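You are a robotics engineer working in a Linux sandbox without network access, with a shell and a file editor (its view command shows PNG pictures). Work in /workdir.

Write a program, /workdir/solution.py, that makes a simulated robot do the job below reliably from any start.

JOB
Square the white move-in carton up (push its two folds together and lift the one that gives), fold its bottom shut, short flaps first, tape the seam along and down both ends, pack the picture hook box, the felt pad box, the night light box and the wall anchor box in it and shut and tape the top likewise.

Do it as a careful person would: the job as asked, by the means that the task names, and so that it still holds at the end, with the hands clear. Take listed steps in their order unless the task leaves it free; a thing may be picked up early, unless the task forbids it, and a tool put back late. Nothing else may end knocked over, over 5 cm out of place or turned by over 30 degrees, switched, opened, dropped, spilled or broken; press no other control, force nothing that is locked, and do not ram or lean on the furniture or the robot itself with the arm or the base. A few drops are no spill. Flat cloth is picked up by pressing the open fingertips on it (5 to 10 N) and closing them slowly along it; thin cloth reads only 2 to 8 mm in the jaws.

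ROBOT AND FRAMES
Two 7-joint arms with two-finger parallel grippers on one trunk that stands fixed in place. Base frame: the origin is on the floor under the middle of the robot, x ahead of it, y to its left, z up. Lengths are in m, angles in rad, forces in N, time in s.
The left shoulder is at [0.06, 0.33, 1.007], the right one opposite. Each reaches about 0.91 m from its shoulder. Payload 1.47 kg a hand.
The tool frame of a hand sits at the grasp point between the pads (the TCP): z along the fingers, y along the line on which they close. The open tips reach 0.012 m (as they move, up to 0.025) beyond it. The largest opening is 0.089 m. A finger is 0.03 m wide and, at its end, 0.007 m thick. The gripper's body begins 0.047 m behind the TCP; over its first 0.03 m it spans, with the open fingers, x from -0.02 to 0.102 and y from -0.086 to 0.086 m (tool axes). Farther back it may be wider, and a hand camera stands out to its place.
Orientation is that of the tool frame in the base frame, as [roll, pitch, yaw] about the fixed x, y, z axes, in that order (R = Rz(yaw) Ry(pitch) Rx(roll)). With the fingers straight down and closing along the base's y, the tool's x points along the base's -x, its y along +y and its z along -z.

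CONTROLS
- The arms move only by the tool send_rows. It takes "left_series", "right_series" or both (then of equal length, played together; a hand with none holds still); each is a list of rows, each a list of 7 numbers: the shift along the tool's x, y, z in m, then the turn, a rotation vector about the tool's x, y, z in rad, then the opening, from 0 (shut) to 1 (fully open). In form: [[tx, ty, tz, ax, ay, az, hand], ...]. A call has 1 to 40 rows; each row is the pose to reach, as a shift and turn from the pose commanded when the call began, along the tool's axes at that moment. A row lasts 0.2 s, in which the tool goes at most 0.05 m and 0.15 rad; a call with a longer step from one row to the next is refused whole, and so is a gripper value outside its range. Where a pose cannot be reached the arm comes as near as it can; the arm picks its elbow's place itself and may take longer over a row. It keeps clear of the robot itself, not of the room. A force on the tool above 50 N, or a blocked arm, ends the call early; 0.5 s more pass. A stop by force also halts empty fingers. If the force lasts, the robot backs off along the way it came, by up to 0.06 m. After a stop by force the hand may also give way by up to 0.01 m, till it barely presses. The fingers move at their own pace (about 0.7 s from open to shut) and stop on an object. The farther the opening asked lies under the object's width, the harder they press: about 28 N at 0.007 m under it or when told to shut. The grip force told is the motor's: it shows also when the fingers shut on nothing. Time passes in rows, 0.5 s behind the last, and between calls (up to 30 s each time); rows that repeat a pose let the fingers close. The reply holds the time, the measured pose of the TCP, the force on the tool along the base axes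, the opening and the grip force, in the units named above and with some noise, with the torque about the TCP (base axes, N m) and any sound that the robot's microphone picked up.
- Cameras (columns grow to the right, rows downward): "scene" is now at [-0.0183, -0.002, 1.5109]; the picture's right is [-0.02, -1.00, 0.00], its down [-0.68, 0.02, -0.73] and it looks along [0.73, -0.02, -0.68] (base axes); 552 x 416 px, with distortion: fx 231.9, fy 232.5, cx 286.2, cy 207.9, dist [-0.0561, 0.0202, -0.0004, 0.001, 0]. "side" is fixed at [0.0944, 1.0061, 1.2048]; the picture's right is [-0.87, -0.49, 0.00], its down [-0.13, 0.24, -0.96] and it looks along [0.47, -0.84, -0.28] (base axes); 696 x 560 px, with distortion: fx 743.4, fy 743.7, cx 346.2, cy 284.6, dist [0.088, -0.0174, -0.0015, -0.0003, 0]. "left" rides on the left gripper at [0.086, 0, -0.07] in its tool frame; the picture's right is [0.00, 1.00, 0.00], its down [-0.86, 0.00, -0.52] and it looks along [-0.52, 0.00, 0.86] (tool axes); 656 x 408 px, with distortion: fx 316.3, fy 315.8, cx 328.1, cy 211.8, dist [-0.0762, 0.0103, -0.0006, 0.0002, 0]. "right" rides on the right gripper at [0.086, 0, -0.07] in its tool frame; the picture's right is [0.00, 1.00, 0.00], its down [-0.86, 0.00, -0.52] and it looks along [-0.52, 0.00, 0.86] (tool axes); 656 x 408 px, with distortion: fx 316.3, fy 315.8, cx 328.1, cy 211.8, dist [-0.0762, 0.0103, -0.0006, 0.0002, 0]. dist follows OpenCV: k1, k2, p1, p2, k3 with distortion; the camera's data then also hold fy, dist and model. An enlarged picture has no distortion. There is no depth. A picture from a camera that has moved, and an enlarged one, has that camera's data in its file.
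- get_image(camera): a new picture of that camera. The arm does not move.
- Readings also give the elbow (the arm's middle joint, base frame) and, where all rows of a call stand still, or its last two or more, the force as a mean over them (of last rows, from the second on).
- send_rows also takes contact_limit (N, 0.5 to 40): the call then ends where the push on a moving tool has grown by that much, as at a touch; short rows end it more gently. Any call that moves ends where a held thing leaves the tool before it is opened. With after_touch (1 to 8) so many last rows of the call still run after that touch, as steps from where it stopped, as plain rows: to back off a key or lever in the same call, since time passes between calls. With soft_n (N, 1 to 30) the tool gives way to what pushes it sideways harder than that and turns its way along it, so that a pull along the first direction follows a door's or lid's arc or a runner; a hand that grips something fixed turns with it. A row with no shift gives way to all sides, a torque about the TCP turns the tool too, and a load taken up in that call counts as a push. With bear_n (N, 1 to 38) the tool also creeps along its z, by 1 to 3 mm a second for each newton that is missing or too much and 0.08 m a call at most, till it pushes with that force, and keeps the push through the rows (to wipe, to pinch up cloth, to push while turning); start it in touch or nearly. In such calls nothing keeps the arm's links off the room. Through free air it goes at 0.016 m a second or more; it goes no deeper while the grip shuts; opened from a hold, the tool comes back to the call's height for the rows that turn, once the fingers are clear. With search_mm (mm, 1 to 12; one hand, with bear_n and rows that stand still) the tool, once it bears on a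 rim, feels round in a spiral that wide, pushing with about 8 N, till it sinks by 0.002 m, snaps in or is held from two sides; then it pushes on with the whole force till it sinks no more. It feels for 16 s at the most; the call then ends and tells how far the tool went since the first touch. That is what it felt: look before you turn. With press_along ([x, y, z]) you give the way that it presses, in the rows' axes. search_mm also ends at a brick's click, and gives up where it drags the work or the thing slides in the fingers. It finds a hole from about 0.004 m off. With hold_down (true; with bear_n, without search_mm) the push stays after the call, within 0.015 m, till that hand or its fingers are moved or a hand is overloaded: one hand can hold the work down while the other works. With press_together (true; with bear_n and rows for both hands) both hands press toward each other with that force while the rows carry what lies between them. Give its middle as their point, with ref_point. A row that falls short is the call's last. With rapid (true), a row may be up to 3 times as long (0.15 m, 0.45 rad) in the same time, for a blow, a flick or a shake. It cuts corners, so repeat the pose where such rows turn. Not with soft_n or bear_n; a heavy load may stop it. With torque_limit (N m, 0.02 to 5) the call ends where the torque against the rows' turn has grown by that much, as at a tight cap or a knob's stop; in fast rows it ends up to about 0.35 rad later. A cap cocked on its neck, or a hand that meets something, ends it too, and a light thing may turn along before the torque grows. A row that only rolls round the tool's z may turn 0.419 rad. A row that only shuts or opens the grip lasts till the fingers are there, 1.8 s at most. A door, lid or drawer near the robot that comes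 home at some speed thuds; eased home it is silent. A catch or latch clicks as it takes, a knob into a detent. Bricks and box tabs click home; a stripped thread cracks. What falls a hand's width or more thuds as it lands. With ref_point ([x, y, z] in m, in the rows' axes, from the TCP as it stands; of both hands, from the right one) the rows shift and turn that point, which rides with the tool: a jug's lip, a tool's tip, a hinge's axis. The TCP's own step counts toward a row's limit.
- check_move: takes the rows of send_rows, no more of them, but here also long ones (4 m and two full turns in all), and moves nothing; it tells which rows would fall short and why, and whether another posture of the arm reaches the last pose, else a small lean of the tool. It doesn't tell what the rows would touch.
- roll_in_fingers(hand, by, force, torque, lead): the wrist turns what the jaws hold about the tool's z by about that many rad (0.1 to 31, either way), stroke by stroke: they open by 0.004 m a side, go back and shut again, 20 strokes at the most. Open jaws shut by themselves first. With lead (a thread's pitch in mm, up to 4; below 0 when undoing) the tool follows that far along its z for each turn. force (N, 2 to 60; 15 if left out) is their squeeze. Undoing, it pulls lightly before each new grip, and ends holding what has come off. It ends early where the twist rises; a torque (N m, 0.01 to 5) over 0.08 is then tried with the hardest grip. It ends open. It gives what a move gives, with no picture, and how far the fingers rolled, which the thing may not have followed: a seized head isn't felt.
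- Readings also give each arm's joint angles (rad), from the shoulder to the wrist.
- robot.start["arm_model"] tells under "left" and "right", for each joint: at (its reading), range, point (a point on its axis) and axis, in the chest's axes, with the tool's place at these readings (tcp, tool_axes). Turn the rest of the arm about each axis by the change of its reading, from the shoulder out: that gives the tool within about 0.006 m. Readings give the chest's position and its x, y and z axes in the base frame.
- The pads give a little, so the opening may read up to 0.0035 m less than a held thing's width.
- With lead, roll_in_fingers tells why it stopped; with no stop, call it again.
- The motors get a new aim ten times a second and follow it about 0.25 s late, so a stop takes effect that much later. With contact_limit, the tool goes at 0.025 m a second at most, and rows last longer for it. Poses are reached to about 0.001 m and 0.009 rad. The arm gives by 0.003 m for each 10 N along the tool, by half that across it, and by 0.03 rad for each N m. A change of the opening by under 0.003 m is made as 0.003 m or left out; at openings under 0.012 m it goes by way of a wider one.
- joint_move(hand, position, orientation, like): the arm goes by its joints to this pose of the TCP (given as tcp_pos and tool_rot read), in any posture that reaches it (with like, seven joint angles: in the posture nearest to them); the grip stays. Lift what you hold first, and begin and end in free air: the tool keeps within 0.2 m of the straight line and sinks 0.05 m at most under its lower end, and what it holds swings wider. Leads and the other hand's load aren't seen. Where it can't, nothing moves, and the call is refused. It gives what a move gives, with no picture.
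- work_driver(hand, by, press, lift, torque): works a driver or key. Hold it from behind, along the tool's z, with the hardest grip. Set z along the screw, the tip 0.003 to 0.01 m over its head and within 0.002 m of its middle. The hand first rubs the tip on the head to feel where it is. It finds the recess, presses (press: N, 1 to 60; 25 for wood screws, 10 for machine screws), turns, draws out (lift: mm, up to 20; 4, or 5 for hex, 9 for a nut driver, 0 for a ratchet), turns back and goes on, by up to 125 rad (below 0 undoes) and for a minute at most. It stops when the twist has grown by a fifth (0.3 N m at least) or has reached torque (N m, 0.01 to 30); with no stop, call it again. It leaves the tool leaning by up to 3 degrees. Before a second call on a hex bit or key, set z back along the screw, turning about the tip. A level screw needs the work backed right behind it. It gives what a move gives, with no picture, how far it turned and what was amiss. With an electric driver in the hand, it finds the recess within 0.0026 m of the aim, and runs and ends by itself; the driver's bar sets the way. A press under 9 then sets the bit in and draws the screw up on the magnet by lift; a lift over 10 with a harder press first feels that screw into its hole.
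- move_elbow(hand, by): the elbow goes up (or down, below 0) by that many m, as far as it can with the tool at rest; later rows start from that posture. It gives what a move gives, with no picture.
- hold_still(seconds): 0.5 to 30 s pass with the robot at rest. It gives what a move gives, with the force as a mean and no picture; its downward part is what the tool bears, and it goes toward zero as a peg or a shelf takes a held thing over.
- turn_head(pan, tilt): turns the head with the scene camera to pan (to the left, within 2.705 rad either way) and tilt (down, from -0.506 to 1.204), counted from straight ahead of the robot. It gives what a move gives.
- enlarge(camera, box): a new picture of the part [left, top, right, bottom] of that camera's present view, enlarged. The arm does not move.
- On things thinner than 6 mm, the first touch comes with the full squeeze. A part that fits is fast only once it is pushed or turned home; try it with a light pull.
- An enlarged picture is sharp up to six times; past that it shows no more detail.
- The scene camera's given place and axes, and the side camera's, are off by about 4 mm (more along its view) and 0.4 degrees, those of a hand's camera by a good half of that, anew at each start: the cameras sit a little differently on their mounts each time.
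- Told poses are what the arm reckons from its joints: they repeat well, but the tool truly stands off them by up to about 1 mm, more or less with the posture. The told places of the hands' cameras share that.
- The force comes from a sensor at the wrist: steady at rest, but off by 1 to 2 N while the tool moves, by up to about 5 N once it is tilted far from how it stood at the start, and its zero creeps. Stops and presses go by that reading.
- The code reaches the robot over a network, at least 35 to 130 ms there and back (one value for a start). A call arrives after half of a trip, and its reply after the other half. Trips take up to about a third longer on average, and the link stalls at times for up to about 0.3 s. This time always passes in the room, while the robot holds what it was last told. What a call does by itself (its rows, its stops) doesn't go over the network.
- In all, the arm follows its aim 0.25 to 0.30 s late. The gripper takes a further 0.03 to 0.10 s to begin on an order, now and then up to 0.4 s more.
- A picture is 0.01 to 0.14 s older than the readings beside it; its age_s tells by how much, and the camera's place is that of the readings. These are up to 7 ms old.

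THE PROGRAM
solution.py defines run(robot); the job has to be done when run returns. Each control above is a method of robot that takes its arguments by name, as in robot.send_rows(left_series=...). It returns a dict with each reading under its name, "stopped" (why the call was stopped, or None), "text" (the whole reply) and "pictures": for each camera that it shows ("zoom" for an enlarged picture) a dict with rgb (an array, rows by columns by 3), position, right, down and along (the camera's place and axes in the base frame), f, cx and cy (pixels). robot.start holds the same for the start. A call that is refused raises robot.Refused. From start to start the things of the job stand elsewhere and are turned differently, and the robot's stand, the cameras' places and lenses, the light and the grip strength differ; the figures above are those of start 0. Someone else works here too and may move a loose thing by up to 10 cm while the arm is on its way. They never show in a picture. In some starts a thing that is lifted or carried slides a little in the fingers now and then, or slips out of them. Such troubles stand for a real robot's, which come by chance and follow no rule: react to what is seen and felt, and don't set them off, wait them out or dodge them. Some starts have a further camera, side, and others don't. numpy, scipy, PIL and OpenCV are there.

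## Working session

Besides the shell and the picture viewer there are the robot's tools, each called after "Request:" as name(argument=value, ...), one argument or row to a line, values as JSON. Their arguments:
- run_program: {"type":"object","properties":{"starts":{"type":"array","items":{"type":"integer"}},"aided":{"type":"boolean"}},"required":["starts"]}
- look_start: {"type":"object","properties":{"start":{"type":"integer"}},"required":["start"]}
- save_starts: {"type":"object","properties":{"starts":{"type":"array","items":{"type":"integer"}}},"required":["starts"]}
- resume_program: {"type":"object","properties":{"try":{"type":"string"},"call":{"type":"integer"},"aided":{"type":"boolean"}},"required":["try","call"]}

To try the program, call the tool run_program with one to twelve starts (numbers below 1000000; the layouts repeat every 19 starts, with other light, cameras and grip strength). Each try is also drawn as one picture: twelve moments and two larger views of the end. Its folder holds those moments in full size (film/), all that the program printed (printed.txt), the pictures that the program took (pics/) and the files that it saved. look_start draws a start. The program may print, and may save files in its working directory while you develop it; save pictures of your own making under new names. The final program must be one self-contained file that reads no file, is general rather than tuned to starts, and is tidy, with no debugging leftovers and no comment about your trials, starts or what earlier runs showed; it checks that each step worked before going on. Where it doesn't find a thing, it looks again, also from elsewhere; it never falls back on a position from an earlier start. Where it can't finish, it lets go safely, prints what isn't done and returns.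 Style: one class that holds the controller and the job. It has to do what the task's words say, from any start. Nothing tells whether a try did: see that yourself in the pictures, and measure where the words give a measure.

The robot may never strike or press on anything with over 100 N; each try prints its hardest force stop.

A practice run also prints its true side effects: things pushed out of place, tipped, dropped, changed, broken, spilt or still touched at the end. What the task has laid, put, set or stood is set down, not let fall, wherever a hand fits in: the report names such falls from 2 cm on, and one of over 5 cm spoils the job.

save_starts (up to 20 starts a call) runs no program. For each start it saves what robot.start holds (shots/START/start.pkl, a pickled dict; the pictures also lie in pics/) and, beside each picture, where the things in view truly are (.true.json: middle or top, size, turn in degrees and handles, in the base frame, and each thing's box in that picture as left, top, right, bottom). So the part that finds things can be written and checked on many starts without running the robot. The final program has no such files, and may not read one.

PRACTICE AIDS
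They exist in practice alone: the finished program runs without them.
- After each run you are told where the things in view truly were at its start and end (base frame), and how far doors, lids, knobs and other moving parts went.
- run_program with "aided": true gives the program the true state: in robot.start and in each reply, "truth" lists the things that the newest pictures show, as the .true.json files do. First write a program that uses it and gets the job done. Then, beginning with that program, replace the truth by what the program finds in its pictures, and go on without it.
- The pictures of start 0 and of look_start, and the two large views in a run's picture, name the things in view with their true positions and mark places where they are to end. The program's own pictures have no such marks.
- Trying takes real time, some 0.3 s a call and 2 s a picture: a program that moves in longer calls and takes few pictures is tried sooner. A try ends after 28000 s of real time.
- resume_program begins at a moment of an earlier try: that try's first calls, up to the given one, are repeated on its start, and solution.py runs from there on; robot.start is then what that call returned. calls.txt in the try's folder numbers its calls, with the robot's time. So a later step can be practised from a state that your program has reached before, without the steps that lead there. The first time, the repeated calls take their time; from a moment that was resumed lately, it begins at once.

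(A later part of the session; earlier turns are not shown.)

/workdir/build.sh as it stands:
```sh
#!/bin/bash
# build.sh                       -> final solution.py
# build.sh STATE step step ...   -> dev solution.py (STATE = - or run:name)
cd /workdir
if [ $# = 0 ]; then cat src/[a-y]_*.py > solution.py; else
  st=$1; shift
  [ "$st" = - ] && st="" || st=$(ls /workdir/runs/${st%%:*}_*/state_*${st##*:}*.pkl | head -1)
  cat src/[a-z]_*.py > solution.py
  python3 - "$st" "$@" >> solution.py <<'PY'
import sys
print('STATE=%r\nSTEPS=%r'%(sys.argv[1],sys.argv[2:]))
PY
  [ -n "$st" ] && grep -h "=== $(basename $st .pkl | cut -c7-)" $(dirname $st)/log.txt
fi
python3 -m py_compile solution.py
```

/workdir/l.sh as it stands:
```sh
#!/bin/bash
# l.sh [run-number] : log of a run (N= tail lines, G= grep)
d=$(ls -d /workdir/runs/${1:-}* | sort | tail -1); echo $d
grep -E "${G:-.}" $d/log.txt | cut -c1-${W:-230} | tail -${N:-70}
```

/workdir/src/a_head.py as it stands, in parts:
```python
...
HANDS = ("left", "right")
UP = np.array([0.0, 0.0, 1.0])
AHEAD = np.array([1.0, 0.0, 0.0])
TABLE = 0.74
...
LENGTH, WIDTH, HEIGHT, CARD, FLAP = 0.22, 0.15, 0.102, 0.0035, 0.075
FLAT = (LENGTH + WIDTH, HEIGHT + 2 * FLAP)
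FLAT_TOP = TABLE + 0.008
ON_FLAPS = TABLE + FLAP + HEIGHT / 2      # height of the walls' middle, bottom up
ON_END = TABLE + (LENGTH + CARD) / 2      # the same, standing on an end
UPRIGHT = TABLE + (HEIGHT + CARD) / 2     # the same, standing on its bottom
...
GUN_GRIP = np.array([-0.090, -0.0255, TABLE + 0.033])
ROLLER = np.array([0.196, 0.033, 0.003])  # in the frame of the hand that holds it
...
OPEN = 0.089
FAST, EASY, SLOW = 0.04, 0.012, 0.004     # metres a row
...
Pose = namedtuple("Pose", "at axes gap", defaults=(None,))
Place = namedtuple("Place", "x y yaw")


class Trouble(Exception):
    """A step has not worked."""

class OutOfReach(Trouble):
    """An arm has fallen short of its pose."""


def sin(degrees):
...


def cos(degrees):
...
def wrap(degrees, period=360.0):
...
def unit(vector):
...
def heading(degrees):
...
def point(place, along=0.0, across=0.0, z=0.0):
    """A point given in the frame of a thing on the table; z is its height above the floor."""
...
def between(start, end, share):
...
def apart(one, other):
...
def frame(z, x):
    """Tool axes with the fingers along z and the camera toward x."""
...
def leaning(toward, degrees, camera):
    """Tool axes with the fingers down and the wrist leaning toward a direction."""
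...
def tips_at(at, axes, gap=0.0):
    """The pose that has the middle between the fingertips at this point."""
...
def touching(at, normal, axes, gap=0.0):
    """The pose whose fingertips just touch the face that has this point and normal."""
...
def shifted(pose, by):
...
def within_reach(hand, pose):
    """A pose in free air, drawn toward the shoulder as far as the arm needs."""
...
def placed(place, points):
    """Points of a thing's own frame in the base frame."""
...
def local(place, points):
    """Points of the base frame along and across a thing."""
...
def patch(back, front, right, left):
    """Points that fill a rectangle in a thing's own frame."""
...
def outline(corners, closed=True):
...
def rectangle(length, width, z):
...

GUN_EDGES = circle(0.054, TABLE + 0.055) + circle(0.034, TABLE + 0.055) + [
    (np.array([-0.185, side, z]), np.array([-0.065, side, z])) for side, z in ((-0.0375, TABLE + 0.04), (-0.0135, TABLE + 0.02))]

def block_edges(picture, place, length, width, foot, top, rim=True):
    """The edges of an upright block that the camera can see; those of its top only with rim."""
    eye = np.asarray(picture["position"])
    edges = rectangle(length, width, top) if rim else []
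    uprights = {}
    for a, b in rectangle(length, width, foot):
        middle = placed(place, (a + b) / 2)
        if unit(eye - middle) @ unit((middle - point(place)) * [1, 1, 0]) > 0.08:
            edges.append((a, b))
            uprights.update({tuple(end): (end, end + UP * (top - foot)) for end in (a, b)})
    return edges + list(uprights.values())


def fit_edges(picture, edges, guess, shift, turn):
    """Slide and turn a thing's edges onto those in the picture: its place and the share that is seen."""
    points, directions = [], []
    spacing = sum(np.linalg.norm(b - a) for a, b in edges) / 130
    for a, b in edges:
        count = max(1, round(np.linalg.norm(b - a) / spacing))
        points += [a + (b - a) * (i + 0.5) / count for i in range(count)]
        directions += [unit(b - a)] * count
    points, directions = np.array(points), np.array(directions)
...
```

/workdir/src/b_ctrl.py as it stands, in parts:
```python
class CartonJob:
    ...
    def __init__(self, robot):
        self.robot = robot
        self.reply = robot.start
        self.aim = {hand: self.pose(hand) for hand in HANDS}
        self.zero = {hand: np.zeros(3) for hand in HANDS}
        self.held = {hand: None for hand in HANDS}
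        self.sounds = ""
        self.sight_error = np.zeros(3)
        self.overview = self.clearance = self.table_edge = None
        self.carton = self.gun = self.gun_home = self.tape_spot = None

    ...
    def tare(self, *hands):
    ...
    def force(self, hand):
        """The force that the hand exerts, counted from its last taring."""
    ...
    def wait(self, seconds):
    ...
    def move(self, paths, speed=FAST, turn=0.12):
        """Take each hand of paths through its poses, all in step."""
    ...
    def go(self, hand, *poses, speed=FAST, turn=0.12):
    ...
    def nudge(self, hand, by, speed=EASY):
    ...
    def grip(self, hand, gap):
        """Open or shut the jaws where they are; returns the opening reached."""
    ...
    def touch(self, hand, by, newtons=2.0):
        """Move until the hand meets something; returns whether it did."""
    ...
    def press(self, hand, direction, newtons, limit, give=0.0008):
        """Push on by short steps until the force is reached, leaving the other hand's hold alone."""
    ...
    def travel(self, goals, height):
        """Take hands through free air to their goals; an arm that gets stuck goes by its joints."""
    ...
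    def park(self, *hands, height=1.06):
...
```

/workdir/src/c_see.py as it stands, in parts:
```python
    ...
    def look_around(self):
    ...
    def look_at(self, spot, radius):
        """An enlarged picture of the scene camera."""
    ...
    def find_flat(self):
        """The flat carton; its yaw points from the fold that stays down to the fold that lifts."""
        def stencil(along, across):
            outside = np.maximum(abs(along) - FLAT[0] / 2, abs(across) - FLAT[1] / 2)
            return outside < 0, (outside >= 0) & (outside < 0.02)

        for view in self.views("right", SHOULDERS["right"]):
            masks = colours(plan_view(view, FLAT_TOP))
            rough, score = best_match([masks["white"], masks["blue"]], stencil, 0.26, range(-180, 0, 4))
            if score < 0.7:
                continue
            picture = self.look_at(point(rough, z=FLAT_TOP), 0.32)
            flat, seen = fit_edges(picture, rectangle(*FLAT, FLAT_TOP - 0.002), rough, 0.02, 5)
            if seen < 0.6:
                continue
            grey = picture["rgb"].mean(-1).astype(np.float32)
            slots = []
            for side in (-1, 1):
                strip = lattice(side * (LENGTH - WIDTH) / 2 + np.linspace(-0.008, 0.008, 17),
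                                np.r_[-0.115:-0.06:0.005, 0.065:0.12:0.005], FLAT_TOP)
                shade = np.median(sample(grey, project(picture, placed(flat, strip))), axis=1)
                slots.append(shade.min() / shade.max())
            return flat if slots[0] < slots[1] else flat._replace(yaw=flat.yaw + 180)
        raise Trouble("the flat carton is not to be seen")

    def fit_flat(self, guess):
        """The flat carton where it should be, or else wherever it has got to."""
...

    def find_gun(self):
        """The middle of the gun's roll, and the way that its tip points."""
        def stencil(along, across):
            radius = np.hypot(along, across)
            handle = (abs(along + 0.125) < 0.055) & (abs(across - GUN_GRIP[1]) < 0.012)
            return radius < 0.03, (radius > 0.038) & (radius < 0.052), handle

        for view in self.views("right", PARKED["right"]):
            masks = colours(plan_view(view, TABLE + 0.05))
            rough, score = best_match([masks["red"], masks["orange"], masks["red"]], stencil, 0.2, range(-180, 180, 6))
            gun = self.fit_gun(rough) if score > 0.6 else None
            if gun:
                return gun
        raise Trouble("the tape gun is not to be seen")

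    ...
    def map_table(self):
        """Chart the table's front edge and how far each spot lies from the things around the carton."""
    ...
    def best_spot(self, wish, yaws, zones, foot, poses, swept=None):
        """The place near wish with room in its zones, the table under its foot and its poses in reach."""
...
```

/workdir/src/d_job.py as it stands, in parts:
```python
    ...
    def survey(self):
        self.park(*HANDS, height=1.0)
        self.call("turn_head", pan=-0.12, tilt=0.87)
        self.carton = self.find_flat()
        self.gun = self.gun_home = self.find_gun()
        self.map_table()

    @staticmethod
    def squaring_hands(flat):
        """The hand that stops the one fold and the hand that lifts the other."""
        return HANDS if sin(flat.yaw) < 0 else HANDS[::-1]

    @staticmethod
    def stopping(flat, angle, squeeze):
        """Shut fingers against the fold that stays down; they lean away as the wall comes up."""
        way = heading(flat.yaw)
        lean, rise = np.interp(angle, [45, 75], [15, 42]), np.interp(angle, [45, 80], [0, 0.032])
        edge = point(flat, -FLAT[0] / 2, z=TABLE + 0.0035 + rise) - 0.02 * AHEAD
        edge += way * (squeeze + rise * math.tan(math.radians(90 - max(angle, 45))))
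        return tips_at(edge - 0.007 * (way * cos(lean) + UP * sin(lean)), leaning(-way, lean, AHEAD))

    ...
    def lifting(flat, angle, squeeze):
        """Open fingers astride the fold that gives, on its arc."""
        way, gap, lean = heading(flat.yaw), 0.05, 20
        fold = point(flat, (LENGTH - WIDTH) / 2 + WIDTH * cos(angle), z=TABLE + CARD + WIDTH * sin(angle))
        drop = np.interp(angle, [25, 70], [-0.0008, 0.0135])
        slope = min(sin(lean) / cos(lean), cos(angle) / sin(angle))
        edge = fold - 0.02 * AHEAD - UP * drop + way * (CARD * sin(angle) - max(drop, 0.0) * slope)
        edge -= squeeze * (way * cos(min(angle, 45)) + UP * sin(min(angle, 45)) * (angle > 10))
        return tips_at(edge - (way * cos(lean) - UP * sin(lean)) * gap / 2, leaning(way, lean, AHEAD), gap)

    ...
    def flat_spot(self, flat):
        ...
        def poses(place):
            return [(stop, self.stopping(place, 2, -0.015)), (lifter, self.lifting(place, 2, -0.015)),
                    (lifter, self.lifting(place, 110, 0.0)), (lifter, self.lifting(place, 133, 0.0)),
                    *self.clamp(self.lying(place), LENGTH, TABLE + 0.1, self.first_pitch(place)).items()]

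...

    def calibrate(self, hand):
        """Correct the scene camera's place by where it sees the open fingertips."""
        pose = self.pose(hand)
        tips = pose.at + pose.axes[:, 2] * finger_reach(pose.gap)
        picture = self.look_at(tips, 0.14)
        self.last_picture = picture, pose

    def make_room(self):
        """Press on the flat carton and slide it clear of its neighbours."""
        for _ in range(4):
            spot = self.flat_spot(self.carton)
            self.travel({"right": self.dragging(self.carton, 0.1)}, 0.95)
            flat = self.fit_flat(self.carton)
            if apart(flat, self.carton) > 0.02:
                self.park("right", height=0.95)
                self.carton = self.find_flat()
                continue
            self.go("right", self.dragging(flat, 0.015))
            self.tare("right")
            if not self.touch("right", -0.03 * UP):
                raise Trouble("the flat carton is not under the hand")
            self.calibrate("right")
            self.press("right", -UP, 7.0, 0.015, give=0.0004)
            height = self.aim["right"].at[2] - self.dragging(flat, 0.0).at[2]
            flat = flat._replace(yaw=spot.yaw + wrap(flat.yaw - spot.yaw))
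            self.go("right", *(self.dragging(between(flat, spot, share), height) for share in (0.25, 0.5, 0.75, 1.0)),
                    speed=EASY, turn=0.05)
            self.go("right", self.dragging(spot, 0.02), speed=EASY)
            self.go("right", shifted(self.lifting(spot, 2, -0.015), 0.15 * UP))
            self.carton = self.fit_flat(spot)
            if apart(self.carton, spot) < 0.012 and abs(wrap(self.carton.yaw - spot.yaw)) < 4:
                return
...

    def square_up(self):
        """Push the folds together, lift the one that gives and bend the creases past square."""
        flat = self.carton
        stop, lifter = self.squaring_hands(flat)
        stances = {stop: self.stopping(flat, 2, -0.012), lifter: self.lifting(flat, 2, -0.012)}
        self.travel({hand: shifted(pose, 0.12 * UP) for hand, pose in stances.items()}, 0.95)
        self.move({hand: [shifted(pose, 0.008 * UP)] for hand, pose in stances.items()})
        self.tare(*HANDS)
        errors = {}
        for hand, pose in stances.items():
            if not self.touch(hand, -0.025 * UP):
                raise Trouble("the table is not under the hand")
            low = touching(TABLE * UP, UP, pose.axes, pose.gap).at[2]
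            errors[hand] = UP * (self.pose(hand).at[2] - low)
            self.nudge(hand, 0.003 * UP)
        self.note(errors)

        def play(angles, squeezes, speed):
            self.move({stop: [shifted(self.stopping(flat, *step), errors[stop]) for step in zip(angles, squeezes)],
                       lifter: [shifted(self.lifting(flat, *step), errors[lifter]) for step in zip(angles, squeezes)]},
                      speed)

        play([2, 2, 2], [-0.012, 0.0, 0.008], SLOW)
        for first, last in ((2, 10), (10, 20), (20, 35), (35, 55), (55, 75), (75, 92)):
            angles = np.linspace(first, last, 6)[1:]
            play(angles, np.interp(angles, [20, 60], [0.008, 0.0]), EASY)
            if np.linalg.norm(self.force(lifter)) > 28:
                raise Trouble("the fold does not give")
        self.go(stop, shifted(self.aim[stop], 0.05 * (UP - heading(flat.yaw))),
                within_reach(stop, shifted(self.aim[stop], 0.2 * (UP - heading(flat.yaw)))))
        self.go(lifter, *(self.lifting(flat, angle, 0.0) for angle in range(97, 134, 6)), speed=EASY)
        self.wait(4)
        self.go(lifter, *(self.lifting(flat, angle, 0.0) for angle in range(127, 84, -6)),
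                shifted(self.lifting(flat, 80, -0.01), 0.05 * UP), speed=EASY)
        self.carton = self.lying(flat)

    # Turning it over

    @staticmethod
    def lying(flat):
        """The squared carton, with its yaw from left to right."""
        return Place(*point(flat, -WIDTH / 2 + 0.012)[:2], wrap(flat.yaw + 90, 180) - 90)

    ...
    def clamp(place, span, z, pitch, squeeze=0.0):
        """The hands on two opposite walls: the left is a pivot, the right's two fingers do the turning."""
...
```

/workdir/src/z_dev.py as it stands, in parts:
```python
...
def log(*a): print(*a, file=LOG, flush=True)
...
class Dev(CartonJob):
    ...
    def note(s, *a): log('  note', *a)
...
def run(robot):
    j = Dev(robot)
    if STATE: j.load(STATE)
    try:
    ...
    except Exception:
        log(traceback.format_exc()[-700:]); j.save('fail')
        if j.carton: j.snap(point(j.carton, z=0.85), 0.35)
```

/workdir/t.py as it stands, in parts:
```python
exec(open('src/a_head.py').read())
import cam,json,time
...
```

```bash
cd /workdir && python3 - <<'EOF'
s=open('src/d_job.py').read()
a=s.index('    def calibrate(self, hand):'); b=s.index('    def make_room')
s=s[:a]+s[b:]
s=s.replace('''            self.calibrate("right")
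''','')
s=s.replace('''        self.carton = self.find_flat()
        self.gun = self.gun_home = self.find_gun()
        self.map_table()
''','''        self.carton = self.calibrate(self.find_flat())
        self.look_around()
        self.gun = self.gun_home = self.find_gun()
        self.map_table()

    def calibrate(self, flat):
        """Correct the scene camera's place by the hand camera's nearer view of the flat carton."""
        for _ in range(3):
            self.travel({"right": Pose(point(flat, z=0.98) - 0.05 * AHEAD, leaning(-AHEAD, 20, AHEAD), OPEN)}, 1.0)
            near, seen = fit_edges(self.picture("get_image", camera="right"), FLAT_EDGES, flat, 0.035, 4)
            self.park("right", height=1.0)
            before, flat = flat, self.fit_flat(flat)
            if seen > 0.6 and apart(flat, before) < 0.004:
                self.sight_error = self.sight_error + point(near) - point(flat)
                return near
        raise Trouble("the cameras do not agree on the flat carton")
''')
s=s.replace('[-0.012, 0.0, 0.008], SLOW','[-0.012, 0.0, 0.006], SLOW').replace('[20, 60], [0.008, 0.0]','[20, 60], [0.006, 0.0]')
s=s.replace("        self.note(errors)\n","")
s+='''
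    def roll(self, start, end, span, heights, pitches):
        """Clamp the carton between the hands, lift it, give it a quarter turn and set it down."""
        def play(steps, speed):
            poses = [self.clamp(place, span, z, pitch, squeeze) for place, z, pitch, squeeze in steps]
            self.move({hand: [pose[hand] for pose in poses] for hand in HANDS}, speed)

        def clamped():
            return min(abs(self.force(hand) @ heading(start.yaw)) for hand in HANDS) > 4.0

        (low, high, rest), (first, last) = heights, pitches
        self.travel(self.clamp(start, span, low + 0.17, np.clip(first, 0, 45), -0.035), low + 0.19)
        play([(start, low + 0.1, first, -0.03), (start, low, first, -0.025)], FAST)
        self.tare(*HANDS)
        play([(start, low, first, 0.008)], 0.006)
        if not clamped():
            raise Trouble("the carton is not between the hands")
        play([(start, high, first, 0.008)] + [(between(start, end, share), high, first + (last - first) * share, 0.008)
                                              for share in np.linspace(0, 1, 10)[1:]], 0.02)
        if not clamped():
            raise Trouble("the carton has left the hands")
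        play([(end, rest + 0.01, last, 0.008)], EASY)
        play([(end, rest, last, 0.008), (end, rest, last, -0.004), (end, rest, last, -0.025)], SLOW)
        above = self.clamp(end, span, rest + 0.17, np.clip(last, 0, 45), -0.04)
        self.move({hand: [shifted(self.aim[hand], 0.03 * UP), within_reach(hand, above[hand])] for hand in HANDS})
        self.carton = end

    def work_spot(self, middle):
        """Where both hands can shut and tape the carton whose walls have their middle at this height."""
        def poses(place):
            top = middle + HEIGHT / 2
            return [*((hand, self.folding_short(hand, place, middle, angle)) for hand in HANDS for angle in (0, 110)),
                    ("left", self.holding_strip(place, top)), ("left", self.folding_long("left", place, middle, 85)),
                    ("left", self.holding_seam(place, top)), ("right", self.taping(place, 0.15, top + 0.03, 0)),
                    ("right", self.taping(place, -0.135, top - 0.06, 46)), ("right", self.taping(place, -0.125, top, 46)),
                    *self.clamp(place._replace(yaw=place.yaw - 90), WIDTH, middle, -30).items()]

        foot = patch(-LENGTH / 2, LENGTH / 2, -WIDTH / 2, WIDTH / 2)
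        hands = patch(-0.03, 0.03, -WIDTH / 2 - 0.055, WIDTH / 2 + 0.055), patch(0.0, LENGTH / 2 + 0.05, -0.035, 0.035)
        zones = np.vstack([foot, *hands]) if middle < ON_END else foot
        return self.best_spot(Place(0.56, -0.16, -22), range(-34, -9, 4), zones, foot * 0.85, poses)

    @staticmethod
    def pinching(place, height, gap):
        """The right hand on the rim of the long flap that faces it."""
        return tips_at(point(place, 0.0, -WIDTH / 2, ON_FLAPS + HEIGHT / 2 + FLAP + height),
                       frame(-UP, heading(place.yaw)), gap)

    def stand_up(self):
        """Roll the squared carton onto its top flaps."""
        lying = self.carton = self.find_carton(self.carton, LYING)
        spot = self.work_spot(ON_FLAPS)
        first = 60 if self.bottom_near else -30

        def poses(place):
            return [*self.clamp(place, LENGTH, ON_FLAPS + 0.035, 30 - first).items(),
                    ("right", self.pinching(place, 0.0, 0.0))]

        zones = np.array([heading(angle) * 0.135 for angle in range(0, 360, 15)])
        foot = patch(-LENGTH / 2, LENGTH / 2, -WIDTH / 2, WIDTH / 2)
        standing = self.best_spot(spot._replace(yaw=-80), range(-100, -69, 5), zones, foot, poses)
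        self.roll(lying, standing, LENGTH, (TABLE + (WIDTH + CARD) / 2, 0.902, ON_FLAPS), (first, 30 - first))
        self.park("left")
        self.carton = self.find_carton(standing, OPEN_ON_FLAPS)

    def swing_round(self):
        """Take the carton by a flap and slide it round until its seam points at the robot."""
        spot = self.work_spot(ON_FLAPS)
        for _ in range(3):
            self.travel({"right": self.pinching(self.carton, 0.03, 0.04)}, 1.05)
            start = self.carton = self.find_carton(self.carton, OPEN_ON_FLAPS)
            self.go("right", self.pinching(start, 0.02, 0.04), self.pinching(start, -0.025, 0.04), speed=EASY)
            if self.grip("right", 0.0) > 0.002:
                self.go("right", *(self.pinching(between(start, spot, share), -0.025, 0.0)
                                   for share in np.linspace(0, 1, 9)[1:]), speed=0.008, turn=0.05)
                self.carton = spot
            self.grip("right", 0.03)
            self.nudge("right", 0.06 * UP)
            self.travel({"right": self.folding_short("right", spot, ON_FLAPS, 0, 0.13, 0.02)}, 1.05)
            self.carton = self.find_carton(self.carton, OPEN_ON_FLAPS)
            if apart(self.carton, spot) < 0.012 and abs(self.carton.yaw - spot.yaw) < 5:
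                return
        raise Trouble("the carton does not slide round")

    def turn_upright(self):
        """Two quarter turns, by way of standing on an end."""
        spot = self.work_spot(UPRIGHT)
        start = self.find_carton(self.carton, SHUT_ON_FLAPS)
        start, end = (place._replace(yaw=place.yaw - 90) for place in (start, spot))
        self.roll(start, end, WIDTH, (ON_FLAPS, 0.92, ON_END), (60, -30))
        self.roll(end, end, WIDTH, (ON_END, 0.878, UPRIGHT), (60, -30))
        self.carton = self.find_carton(spot, OPEN_UPRIGHT)

    # Folding the flaps

    @staticmethod
    def on_flap(hinge, outward, angle, radius, off, axes, side=1):
        """Shut fingers on the outer face (side -1: the inner) of a flap that is folded in by this angle."""
        normal = (outward * cos(angle) + UP * sin(angle)) * side
        return touching(hinge + radius * (UP * cos(angle) - outward * sin(angle)) + normal * (CARD / 2 + off),
                        normal, axes)

    def folding_short(self, hand, place, middle, angle, radius=0.05, off=0.0):
        """The right hand takes the far short flap, the left hand the near one."""
        sign, lean = (1, 0.03) if hand == "right" else (-1, 0.35)
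        outward = heading(place.yaw) * sign
        axes = frame(-UP - outward * lean + heading(place.yaw + 90) * sign * 0.13, outward)
        hinge = point(place, sign * LENGTH / 2, 0.0, middle + SHORT_HINGE)
        return self.on_flap(hinge, outward, angle, radius, off, axes)

    def folding_long(self, hand, place, middle, angle, radius=0.05, off=0.0):
        sign, along = (1, -0.02) if hand == "left" else (-1, 0.05)
        outward = heading(place.yaw + 90) * sign
        hinge = point(place, along, sign * WIDTH / 2, middle + HEIGHT / 2)
        return self.on_flap(hinge, outward, angle, radius, off, leaning(outward, 30, outward))

    @staticmethod
    def holding_short(place, z):
        """Wide open jaws with a fingertip on each short flap."""
        outward = heading(place.yaw - 90)
        return touching(point(place, 0.0, -0.025, z), UP, leaning(outward, 12, outward), OPEN)

    @staticmethod
    def holding_seam(place, z):
        """Open jaws with a fingertip on each long flap, near the end where the tape comes last."""
        way = heading(place.yaw)
        return touching(point(place, -0.05, 0.0, z), UP, leaning(-way, 28, way), 0.06)

    @staticmethod
    def holding_strip(place, z):
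        """Shut fingers on the left long flap, out of the gun's way."""
        return touching(point(place, -0.02, 0.058, z), UP, leaning(heading(place.yaw + 90), 35, heading(place.yaw)))

    def fold_short_flaps(self, middle, most):
        """Bend both short flaps in past the level, and long enough that they stay low."""
        def play(*steps):
            self.move({hand: [self.folding_short(hand, self.carton, middle, *step) for step in steps] for hand in HANDS},
                      EASY)

        self.travel({hand: self.folding_short(hand, self.carton, middle, 0, 0.13, 0.02) for hand in HANDS}, middle + 0.19)
        self.carton = self.find_carton(self.carton, standing(middle))
        self.tare(*HANDS)
        play((0, 0.11, 0.02), (0, 0.05, 0.02), *((angle,) for angle in np.linspace(0, most, 12)))
        self.wait(8)
        if min(np.linalg.norm(self.force(hand)) for hand in HANDS) < 0.8:
            raise Trouble("a short flap has not gone in")
        play(*((angle,) for angle in np.linspace(most, 55, 5)), (45, 0.06, 0.07))

    def fold_long_flaps(self, middle):
        """Hold the short flaps down, fold the long ones over them and end with the left hand on both."""
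        place, top = self.carton, middle + HEIGHT / 2 + CARD / 2
        ready = {hand: self.folding_long(hand, place, middle, 0, 0.03, 0.075) for hand in HANDS}

        def fold(hand):
            self.go(hand, ready[hand])
            self.tare(hand)
            self.go(hand, self.folding_long(hand, place, middle, 0, 0.035), speed=EASY)
            for angles in ((10, 20, 30), (40, 55, 70, 80, 86)):
                self.go(hand, *(self.folding_long(hand, place, middle, angle) for angle in angles), speed=0.008)
                if np.linalg.norm(self.force(hand)) > 22:
                    raise Trouble("a long flap catches on the short ones")

        self.travel({"left": shifted(ready["left"], 0.11 * UP), "right": self.holding_short(place, top + 0.1)}, top + 0.13)
        self.tare("right")
        self.go("right", self.holding_short(place, top + 0.04))
        self.go("right", self.holding_short(place, middle + SHORT_HINGE - 0.002), speed=0.008)
        fold("left")
        self.go("right", self.holding_short(place, top + 0.1), speed=0.025)
        self.go("right", shifted(ready["right"], 0.1 * UP))
        fold("right")
        self.go("left", self.folding_long("left", place, middle, 50, 0.06, 0.04), speed=EASY)
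        self.travel({"left": self.holding_seam(place, top + 0.075)}, top + 0.1)
        self.tare("left")
        self.go("left", self.holding_seam(place, top + 0.003), speed=0.008)
        self.press("left", -UP, 12.0, 0.02)
        self.go("right", self.folding_long("right", place, middle, 60, 0.05, 0.05), shifted(ready["right"], 0.1 * UP))
        self.press("left", -UP, 16.0, 0.02)

    # Taping

    @staticmethod
    def gripping_gun(gun, height, gap):
        return Pose(placed(gun, GUN_GRIP) + height * UP, frame(-UP, heading(gun.yaw)), gap)

    @staticmethod
    def taping(place, along, z, lean):
        """The hand that has the gun's roller here, with the handle leaning toward the near end."""
        axes = frame(heading(place.yaw + 90), heading(place.yaw) * sin(lean) - UP * cos(lean))
        return Pose(point(place, along, 0.0, z) - axes @ ROLLER, axes, 0.0)

    def roller(self):
        pose = self.pose("right")
        return pose.at + pose.axes @ ROLLER

    def take_gun(self):
        for _ in range(3):
            self.travel({"right": self.gripping_gun(self.gun, 0.13, 0.06)}, 1.03)
            gun, seen = fit_edges(self.picture("get_image", camera="right"), GUN_EDGES, self.gun, 0.02, 6)
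            if seen > 0.5:
                self.go("right", self.gripping_gun(gun, 0.04, 0.06))
                self.tare("right")
                self.go("right", self.gripping_gun(gun, 0.0, 0.06), speed=EASY)
                if abs(self.grip("right", 0.0) - 0.023) < 0.005:
                    self.gun, self.held["right"] = gun, "tape gun"
                    self.nudge("right", 0.05 * UP)
                    return
                self.grip("right", 0.06)
                self.nudge("right", 0.1 * UP)
            self.park("right")
            self.gun = self.find_gun()
        raise Trouble("the tape gun is not to be had")

    def carry_gun(self, goal, top):
        """Swing the gun up beside the carton, or down again, between its place and a taping pose."""
        self.go("right", *self.way("right", goal, top + 0.24), speed=0.03, turn=0.09)

    def put_gun_back(self):
        self.go("right", self.gripping_gun(self.gun, 0.02, 0.0), speed=0.03)
        self.touch("right", -0.035 * UP, 3.0)
        self.held["right"] = None
        self.grip("right", 0.06)
        self.nudge("right", 0.12 * UP, FAST)
'''
s=s.replace('''        self.carton = self.lying(flat)
''','''        self.carton, self.bottom_near = self.lying(flat), stop == "left"
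''')
s=s.replace('''    @staticmethod
    def first_pitch(flat):
        """The bottom's flaps lie toward the robot where the fold that lifts is the right one."""
        return 60 if sin(flat.yaw) < 0 else -30

''','').replace('self.first_pitch(place))','60 if stop == "left" else -30)')
s=s.replace('OPEN_ON_FLAPS','standing(ON_FLAPS)').replace('OPEN_UPRIGHT','standing(UPRIGHT)').replace('SHUT_ON_FLAPS','standing(ON_FLAPS, shut=True)')
s=s.replace('''        standing = self.best_spot(''','''        end = self.best_spot(''').replace('self.roll(lying, standing,','self.roll(lying, end,').replace('self.find_carton(standing, ','self.find_carton(end, ')
open('src/d_job.py','w').write(s)

s=open('src/c_see.py').read()
s=s.replace('rectangle(*FLAT, FLAT_TOP - 0.002)','FLAT_EDGES')
s=s.replace('''    def find_gun(self):''','''    def find_carton(self, guess, shape):
        """The squared carton of this shape: near the guess, or else wherever it has got to."""
        for shift, turn in ((0.02, 8), (0.11, 24)):
            picture = self.look_at(point(guess, z=TABLE + shape.height / 2), 0.22 + shift)
            carton, seen = fit_edges(picture, block_edges(picture, guess, shape), guess, shift, turn)
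            if seen > 0.55:
                return carton
        raise Trouble("the carton does not stand as it should")

    def find_gun(self):''')
open('src/c_see.py','w').write(s)

s=open('src/a_head.py').read()
s=s.replace('''Place = namedtuple("Place", "x y yaw")
''','''Place = namedtuple("Place", "x y yaw")
Block = namedtuple("Block", "length width height foot", defaults=(TABLE,))
LYING = Block(LENGTH + CARD, FLAT[1], WIDTH + CARD)
''')
s=s.replace('FLAT = (LENGTH','SHORT_HINGE = HEIGHT / 2 - 0.004          # above the walls\' middle\nFLAT = (LENGTH')
s=s.replace('''GUN_EDGES = circle''','''FLAT_EDGES = rectangle(*FLAT, FLAT_TOP)
GUN_EDGES = circle''')
a=s.index('def block_edges'); b=s.index('def fit_edges')
s=s[:a]+'''def standing(middle, shut=False):
    """The carton that has its walls' middle at this height, with its upper flaps upright or shut."""
    return Block(LENGTH + CARD, WIDTH + CARD, middle + HEIGHT / 2 + (CARD / 2 if shut else FLAP) - TABLE)


def block_edges(picture, place, block):
    """The edges of an upright block that the camera can see."""
    eye = np.asarray(picture["position"])
    edges = rectangle(block.length, block.width, block.foot + block.height)
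    uprights = {}
    for a, b in rectangle(block.length, block.width, block.foot):
        middle = placed(place, (a + b) / 2)
        if unit(eye - middle) @ unit((middle - point(place)) * [1, 1, 0]) > 0.08:
            edges.append((a, b))
            uprights.update({tuple(end): (end, end + UP * block.height) for end in (a, b)})
    return edges + list(uprights.values())


'''+s[b:]
open('src/a_head.py','w').write(s)
s=open('src/b_ctrl.py').read()
s=s.replace("self.carton = self.gun = self.gun_home = self.tape_spot = None","self.carton = self.bottom_near = self.gun = self.gun_home = None")
open('src/b_ctrl.py','w').write(s)
EOF
./build.sh - survey make_room square_up stand_up swing_round 'j.fold_short_flaps(ON_FLAPS,125)' 'j.fold_long_flaps(ON_FLAPS)' 'j.snap(point(j.carton,z=.9))' take_gun
```

```text
(no output)
```

Request:
run_program(
  starts=[0],
  aided=true,
)

```text
start 0: the program ran to its end; ended at 92 s after 53 calls; force stops 0; side effects: mk carton back is still touched; picture: runs/029_start0/film.png
truly, at the start (base frame, m): white move-in carton middle [0.69, -0.23, 0.742], turned -90.0 degrees; picture hook box middle [0.805, 0.281, 0.766], turned -172.0 degrees; white move-in carton inside top [0.645, -0.23, 0.818], turned -90.0 degrees; felt pad box middle [0.69, 0.264, 0.763], turned -172.0 degrees; night light box middle [0.82, 0.182, 0.768], turned -172.0 degrees; wall anchor box middle [0.705, 0.165, 0.765], turned -172.0 degrees; white move-in carton left bottom flap middle [0.605, -0.195, 0.748], turned to 0.0 degrees (shut 90.0, open 0.0); white move-in carton front bottom flap middle [0.601, -0.23, 0.742], turned to 0.0 degrees (shut 90.0, open 0.0); white move-in carton back bottom flap middle [0.601, -0.38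, 0.751], turned to 0.0 degrees (shut 90.0, open 0.0); white move-in carton right bottom flap middle [0.605, -0.415, 0.744], turned to -0.0 degrees (shut 90.0, open 0.0); white move-in carton left wall middle [0.69, -0.195, 0.748], turned to 2.0 degrees (shut 90.0, open 0.0); white move-in carton back wall middle [0.69, -0.38, 0.751], turned to 178.0 degrees (shut 90.0, open 0.0); white move-in carton left top flap middle [0.775, -0.195, 0.748], turned to 0.0 degrees (shut 90.0, open 0.0); white move-in carton front top flap middle [0.779, -0.23, 0.742], turned to 0.0 degrees (shut 90.0, open 0.0); white move-in carton back top flap middle [0.779, -0.38, 0.751], turned to 0.0 degrees (shut 90.0, open 0.0); spares board middle [0.755, 0.223, 0.744], turned -172.0 degrees
truly, at the end (base frame, m): white move-in carton middle [0.69, -0.116, 0.742], turned -91.0 degrees; picture hook box middle [0.805, 0.281, 0.766], turned -172.0 degrees; white move-in carton inside top [0.646, -0.115, 0.818], turned -91.0 degrees; felt pad box middle [0.69, 0.264, 0.763], turned -172.0 degrees; night light box middle [0.82, 0.182, 0.768], turned -172.0 degrees; wall anchor box middle [0.705, 0.165, 0.765], turned -172.0 degrees; white move-in carton back wall middle [0.687, -0.263, 0.776], turned to 168.5 degrees (shut 90.0, open 0.0); white move-in carton back bottom flap middle [0.598, -0.261, 0.776], turned to 0.0 degrees (shut 90.0, open 0.0); white move-in carton back top flap middle [0.776, -0.265, 0.776], turned to 0.0 degrees (shut 90.0, open 0.0); white move-in carton left wall middle [0.691, -0.08, 0.761], turned to 11.5 degrees (shut 90.0, open 0.0); white move-in carton right bottom flap middle [0.601, -0.298, 0.757], turned to -0.0 degrees (shut 90.0, open 0.0); white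 move-in carton left top flap middle [0.776, -0.082, 0.761], turned to -0.0 degrees (shut 90.0, open 0.0); white move-in carton left bottom flap middle [0.606, -0.078, 0.761], turned to -0.0 degrees (shut 90.0, open 0.0); white move-in carton front top flap middle [0.779, -0.118, 0.742], turned to 0.4 degrees (shut 90.0, open 0.0); white move-in carton front bottom flap middle [0.602, -0.114, 0.742], turned to 0.1 degrees (shut 90.0, open 0.0); spares board middle [0.755, 0.223, 0.744], turned -172.0 degrees
truly, parts that move: white move-in carton left bottom flap turns from 90 (shut) to 0 (open) degrees: 0 at the start, 0 to 0 on the way, -0 at the end; white move-in carton front bottom flap turns from 90 (shut) to 0 (open) degrees: 0 at the start, 0 to 0.1 on the way, 0.1 at the end; white move-in carton back bottom flap turns from 90 (shut) to 0 (open) degrees: 0 at the start, 0 to 0 on the way, 0 at the end; white move-in carton right bottom flap turns from 90 (shut) to 0 (open) degrees: -0 at the start, -0 to -0 on the way, -0 at the end; white move-in carton left wall turns from 90 (shut) to 0 (open) degrees: 2 at the start, 2 to 94.8 on the way, 11.5 at the end; white move-in carton back wall turns from 90 (shut) to 0 (open) degrees: 178 at the start, 85.2 to 178 on the way, 168.5 at the end; white move-in carton left top flap turns from 90 (shut) to 0 (open) degrees: 0 at the start, 0 to 0 on the way, -0 at the end; white move-in carton front top flap turns from 90 (shut) to 0 (open) degrees: 0 at the start, 0 to 0.4 on the way, 0.4 at the end
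```

```bash
cd /workdir && N=150 W=200 ./l.sh | grep -vE '^[0-9]+ [^|]*\| $' 
```

```text
/workdir/runs/029_start0
=== 0_survey call 0 t=0 carton None
1 L0.379,0.288,1.061 F-0.6,0.5,0.0 R0.403,-0.365,1.040 F0.3,0.2,0.1 right hand out of reach, approached as far as the arm can: row 13 (row 13: the arm would meet the robot's body; short by 0.007 m and
  fit 1 (0.6740,-0.3080,-92.0) -> (0.6825,-0.3115,-89.6) seen 1.00 0.2s
9 R0.632,-0.310,0.980 F-0.1,0.0,0.1 | gun=0.719,-0.575,0.769/0/0
  fit 2 (0.6825,-0.3115,-89.6) -> (0.6873,-0.3032,-90.3) seen 0.81 0.2s
  fit 3 (0.6825,-0.3115,-89.6) -> (0.6825,-0.3115,-89.6) seen 0.99 0.2s
  fit 4 (0.7500,-0.5600,-6.0) -> (0.7485,-0.5604,0.8) seen 0.95 0.2s
=== 1_make_room call 15 t=20 carton (0.6873,-0.3032,-90.3)
  spot (0.6873,-0.3032,-90.3) -> (0.6800,-0.2700,-90.0) room 0.022 foot 0.132 reach [0.039 0.085 0.106 0.111 0.035 0.243]
  fit 5 (0.6873,-0.3032,-90.3) -> (0.6873,-0.3032,-89.7) seen 0.98 0.1s
23 R0.680,-0.271,0.768 F-0.6,2.6,-4.0 | C=0.687,-0.205,0.742/-91/0
  fit 6 (0.6800,-0.2700,-90.0) -> (0.6831,-0.2775,-90.4) seen 0.98 0.2s
=== 2_square_up call 26 t=37 carton (0.6831,-0.2775,-90.4)
34 L0.665,-0.082,0.765 F0.7,-4.8,-1.4 R0.661,-0.445,0.779 F-0.3,4.9,0.3 | C=0.687,-0.204,0.742/-91/0
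35 L0.666,-0.082,0.765 F0.8,-5.1,-1.6 R0.661,-0.444,0.800 F-0.1,4.9,0.4 | C=0.687,-0.203,0.748/-91/3
36 L0.666,-0.081,0.764 F0.9,-5.8,-1.4 R0.661,-0.441,0.824 F-0.4,7.6,-0.5 w0.0512 | C=0.687,-0.202,0.755/-91/7
37 L0.667,-0.077,0.765 F1.3,-8.8,-2.4 R0.661,-0.430,0.858 F-0.5,12.2,-2.2 w0.0524 | C=0.688,-0.197,0.765/-91/12
38 L0.666,-0.077,0.769 F-0.2,-6.0,1.4 R0.662,-0.389,0.891 F0.7,7.1,-4.9 w0.0512 | C=0.688,-0.204,0.745/-91/1 lw=53
39 L0.666,-0.073,0.781 F-0.2,-5.7,1.3 R0.664,-0.340,0.912 F0.0,4.4,-8.8 w0.0524 | C=0.688,-0.204,0.754/-91/6 lw=83
40 L0.665,-0.069,0.788 F0.2,-1.2,1.2 R0.663,-0.296,0.911 F-0.5,1.7,-2.0 stopped in row 5 (right hand): the held thing left the tool; the commanded pose is now the measured one | C=0.687,-0.207,0.742/-
41 L0.664,-0.069,0.788 F0.5,-1.5,-0.2 R0.663,-0.296,0.911 F0.3,1.6,-1.1 | C=0.687,-0.206,0.742/-90/0 lw=93
42 L0.665,0.130,0.988 F0.0,0.4,0.1 | C=0.690,-0.123,0.742/-91/0 lw=37
43 R0.664,-0.209,0.869 F0.2,0.2,-0.1 | lw=36
=== 3_stand_up call 46 t=81 carton (0.6836,-0.2145,-90.4)
  fit 7 (0.6836,-0.2145,-90.4) -> (0.6996,-0.2380,-94.9) seen 0.45 0.1s
  fit 8 (0.6836,-0.2145,-90.4) -> (0.7018,-0.1209,-91.5) seen 0.67 0.3s
  spot (0.5600,-0.1600,-22.0) -> (0.6200,-0.1300,-26.0) room 0.150 foot 0.010 reach [0.17  0.127 0.007 0.076 0.019 0.017 0.143 0.079 0.056 0.067 0.007 0.136]
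  spot (0.6200,-0.1300,-80.0) -> (0.6200,-0.1300,-95.0) room 0.121 foot 0.038 reach [0.089 0.041 0.126]
51 L0.706,0.039,0.833 F0.2,0.1,0.1 R0.686,-0.279,0.823 F-0.2,1.2,0.5 | C=0.690,-0.117,0.742/-91/0 lw=12
52 L0.705,0.007,0.833 F-0.2,0.2,-0.3 R0.686,-0.246,0.824 F-0.1,-0.2,0.3 | C=0.690,-0.116,0.742/-91/0
Traceback (most recent call last):
  File "solution.py", line 1068, in run
    exec(step if '(' in step else 'j.%s()' % step, dict(globals(), j=j))
    ~~~~^^^^^^^^^^^^^^^^^^^^^^^^^^^^^^^^^^^^^^^^^^^^^^^^^^^^^^^^^^^^^^^^
  File "<string>", line 1, in <module>
  File "solution.py", line 830, in stand_up
    self.roll(lying, end, LENGTH, (TABLE + (WIDTH + CARD) / 2, 0.902, ON_FLAPS), (first, 30 - first))
    ~~~~~~~~~^^^^^^^^^^^^^^^^^^^^^^^^^^^^^^^^^^^^^^^^^^^^^^^^^^^^^^^^^^^^^^^^^^^^^^^^^^^^^^^^^^^^^^^^
  File "solution.py", line 785, in roll
    raise Trouble("the carton is not between the hands")
<run_path>.Trouble: the carton is not between the hands
=== fail call 52 t=92 carton (0.7018,-0.1209,-91.5)
```

```bash
cd /workdir && python3 - <<'EOF'
s=open('src/a_head.py').read()
s=s.replace('''Block = namedtuple("Block", "length width height foot", defaults=(TABLE,))
LYING = Block(LENGTH + CARD, FLAT[1], WIDTH + CARD)
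''','''Prism = namedtuple("Prism", "base rise")
''')
a=s.index('def standing('); b=s.index('def fit_edges')
s=s[:a]+'''def block(length, width, height, foot=TABLE):
    return Prism(np.array([corner for corner, _ in rectangle(length, width, foot)]), UP * height)


def tube(angle):
    """The carton on its side with its end walls raised by this angle, in the frame of the flat."""
    fold = np.array([-FLAT[0] / 2, -FLAT[1] / 2, TABLE + CARD / 2])
    wall = np.array([WIDTH * cos(angle), 0.0, WIDTH * sin(angle) + CARD])
    return Prism(fold + [0 * AHEAD, LENGTH * AHEAD, LENGTH * AHEAD + wall, wall], np.array([0.0, FLAT[1], 0.0]))


def standing(middle, shut=False):
    """The carton that has its walls' middle at this height, with its upper flaps upright or shut."""
    return block(LENGTH + CARD, WIDTH + CARD, middle + HEIGHT / 2 + (CARD / 2 if shut else FLAP) - TABLE)


def seen_edges(picture, place, prism):
    """The edges of those faces of a prism that look toward the camera."""
    base, rise = prism
    eye = np.array([*local(place, np.asarray(picture["position"])), picture["position"][2]])
    edges = {}
    for face in [base, base + rise] + [np.array([a, b, b + rise, a + rise]) for a, b in outline(base)]:
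        normal = unit(np.cross(face[1] - face[0], face[2] - face[1]))
        normal *= np.sign(normal @ (face.mean(0) - base.mean(0) - rise / 2))
        if normal @ unit(eye - face.mean(0)) > 0.08:
            edges.update({tuple(np.round(a + b, 4)): (a, b) for a, b in outline(face)})
    return list(edges.values())


'''+s[b:]
open('src/a_head.py','w').write(s)

s=open('src/c_see.py').read()
a=s.index('    def find_carton('); b=s.index('    def find_gun(self)')
s=s[:a]+'''    def find_shape(self, guess, shapes):
        """Which of these shapes the carton has, and its place: near the guess, or wherever it has got to."""
        for shift, turn in ((0.02, 8), (0.12, 24)):
            middle = placed(guess, np.mean([prism.base.mean(0) + prism.rise / 2 for prism in shapes.values()], axis=0))
            picture = self.look_at(middle, 0.24 + shift)
            fits = {name: fit_edges(picture, seen_edges(picture, guess, prism), guess, shift, turn)
                    for name, prism in shapes.items()}
            name = max(fits, key=lambda key: fits[key][1])
            if fits[name][1] > 0.68:
                return name, fits[name][0]
        raise Trouble("the carton does not stand as it should")

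    def find_carton(self, guess, prism):
        return self.find_shape(guess, {"carton": prism})[1]

'''+s[b:]
open('src/c_see.py','w').write(s)

s=open('src/d_job.py').read()
s=s.replace("lean, rise = np.interp(angle, [45, 75], [15, 42]), np.interp(angle, [45, 80], [0, 0.032])","lean, rise = np.interp(angle, [45, 75, 100], [15, 42, 50]), np.interp(angle, [45, 80, 100], [0, 0.032, 0.045])")
s=s.replace("drop = np.interp(angle, [25, 70], [-0.0008, 0.0135])","drop = np.interp(angle, [25, 70, 85, 100], [-0.0008, 0.0135, 0.0135, 0.017])")
a=s.index('    def square_up('); b=s.index('    # Turning it over')
s=s[:a]+'''    def square_up(self):
        """Square the carton, and again from where it has sunk to if it does not stay up."""
        angle = 2
        for _ in range(3):
            self.lift_fold(self.carton, angle)
            angle, self.carton = self.find_shape(self.carton, {angle: tube(angle) for angle in (4, 15, 30, 45, 60, 74, 86)})
            if angle > 70:
                self.bottom_near = self.squaring_hands(self.carton)[0] == "left"
                self.carton = self.lying(self.carton, angle)
                return
        raise Trouble("the carton does not stay square")

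    def lift_fold(self, flat, start):
        """Push the folds together, lift the one that gives and bend the creases past square."""
        stop, lifter = self.squaring_hands(flat)
        way = heading(flat.yaw)
        stances = {stop: self.stopping(flat, 2, -0.014), lifter: self.lifting(flat, 2, -0.014)}
        self.travel({hand: shifted(pose, 0.17 * UP) for hand, pose in stances.items()}, 0.96)
        if start == 2 and apart(self.fit_flat(flat), flat) > 0.008:
            raise Moved("the flat carton has been moved")
        self.move({hand: [shifted(pose, 0.008 * UP)] for hand, pose in stances.items()})
        self.tare(*HANDS)
        errors = {}
        for hand, pose in stances.items():
            self.touch(hand, -0.022 * UP)
            error = self.pose(hand).at[2] - touching(TABLE * UP, UP, pose.axes, pose.gap).at[2]
            errors[hand] = UP * error * (abs(error) < 0.003)
            self.nudge(hand, 0.003 * UP)

        def play(angles, squeezes, speed):
            self.move({stop: [shifted(self.stopping(flat, *step), errors[stop]) for step in zip(angles, squeezes)],
                       lifter: [shifted(self.lifting(flat, *step), errors[lifter]) for step in zip(angles, squeezes)]},
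                      speed)

        play([start] * 3, [-0.014, 0.0, 0.007], SLOW)
        for first, last in ((2, 10), (10, 20), (20, 35), (35, 55), (55, 75), (75, 103)):
            if last > start:
                angles = np.linspace(max(first, start), last, 6)[1:]
                play(angles, np.interp(angles, [20, 60], [0.007, 0.0]), EASY)
            if np.linalg.norm(self.force(lifter)) > 30:
                raise Trouble("the fold does not give")
        self.move({stop: [within_reach(stop, shifted(self.aim[stop], (UP - way) * 0.04 * step)) for step in range(1, 6)],
                   lifter: [self.lifting(flat, angle, 0.0) for angle in (106, 111, 118, 125, 131)]}, EASY)
        self.wait(5)
        self.go(lifter, *(self.lifting(flat, angle, 0.0) for angle in range(125, 84, -8)),
                shifted(self.lifting(flat, 80, -0.01), 0.04 * UP), speed=EASY)
        self.nudge(lifter, 0.06 * UP + 0.12 * way, FAST)

'''+s[b:]
s=s.replace('''    def lying(flat):
        """The squared carton, with its yaw from left to right."""
        return Place(*point(flat, -WIDTH / 2 + 0.012)[:2], wrap(flat.yaw + 90, 180) - 90)''','''    def lying(flat, angle=80):
        """The middle of the squared carton, with its yaw from left to right."""
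        return Place(*point(flat, (cos(angle) - 1) * WIDTH / 2)[:2], wrap(flat.yaw + 90, 180) - 90)''')
s=s.replace("        lying = self.carton = self.find_carton(self.carton, LYING)\n","        lying = self.carton\n")
open('src/d_job.py','w').write(s)
s=open('src/a_head.py').read()
s=s.replace('''class OutOfReach(''','''class Moved(Trouble):
    """A thing is no longer where it was seen."""


class OutOfReach(''')
open('src/a_head.py','w').write(s)
s=open('src/z_dev.py').read()
s=s.replace("log(traceback.format_exc()[-700:])","log(*[l.strip()[-70:] for l in traceback.format_exc().split('\\n')[1:] if 'File' in l][2:], traceback.format_exc().split('\\n')[-2])")
open('src/z_dev.py','w').write(s)
EOF
cat > l.sh <<'EOF'
#!/bin/bash
# l.sh [run-number] : log of a run (N= tail lines, G= grep, A=1 all lines, S=start regex)
d=$(ls -d /workdir/runs/${1:-}* | sort | tail -1); echo $d
sed -n "/${S:-.}/,\$p" $d/log.txt | grep -E "${G:-.}" | ( [ -n "$A" ] && cat || grep -vE '^[0-9]+ ([LR][-0-9.,]+ F-?[01]\.[0-9],-?[01]\.[0-9],-?[01]\.[0-9] )*\| $' ) | sed -E 's/stopped in row ([0-9]+) \((.).* hand\): the held thing left.*measured one/LEFT-TOOL \2/' | cut -c1-${W:-230} | tail -${N:-100}
EOF
./build.sh 029:2_square square_up stand_up swing_round 'j.fold_short_flaps(ON_FLAPS,125)' 'j.fold_long_flaps(ON_FLAPS)' 'j.snap(point(j.carton,z=.9))' take_gun
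```

```text
=== 2_square_up call 26 t=37 carton (0.6831,-0.2775,-90.4)
```

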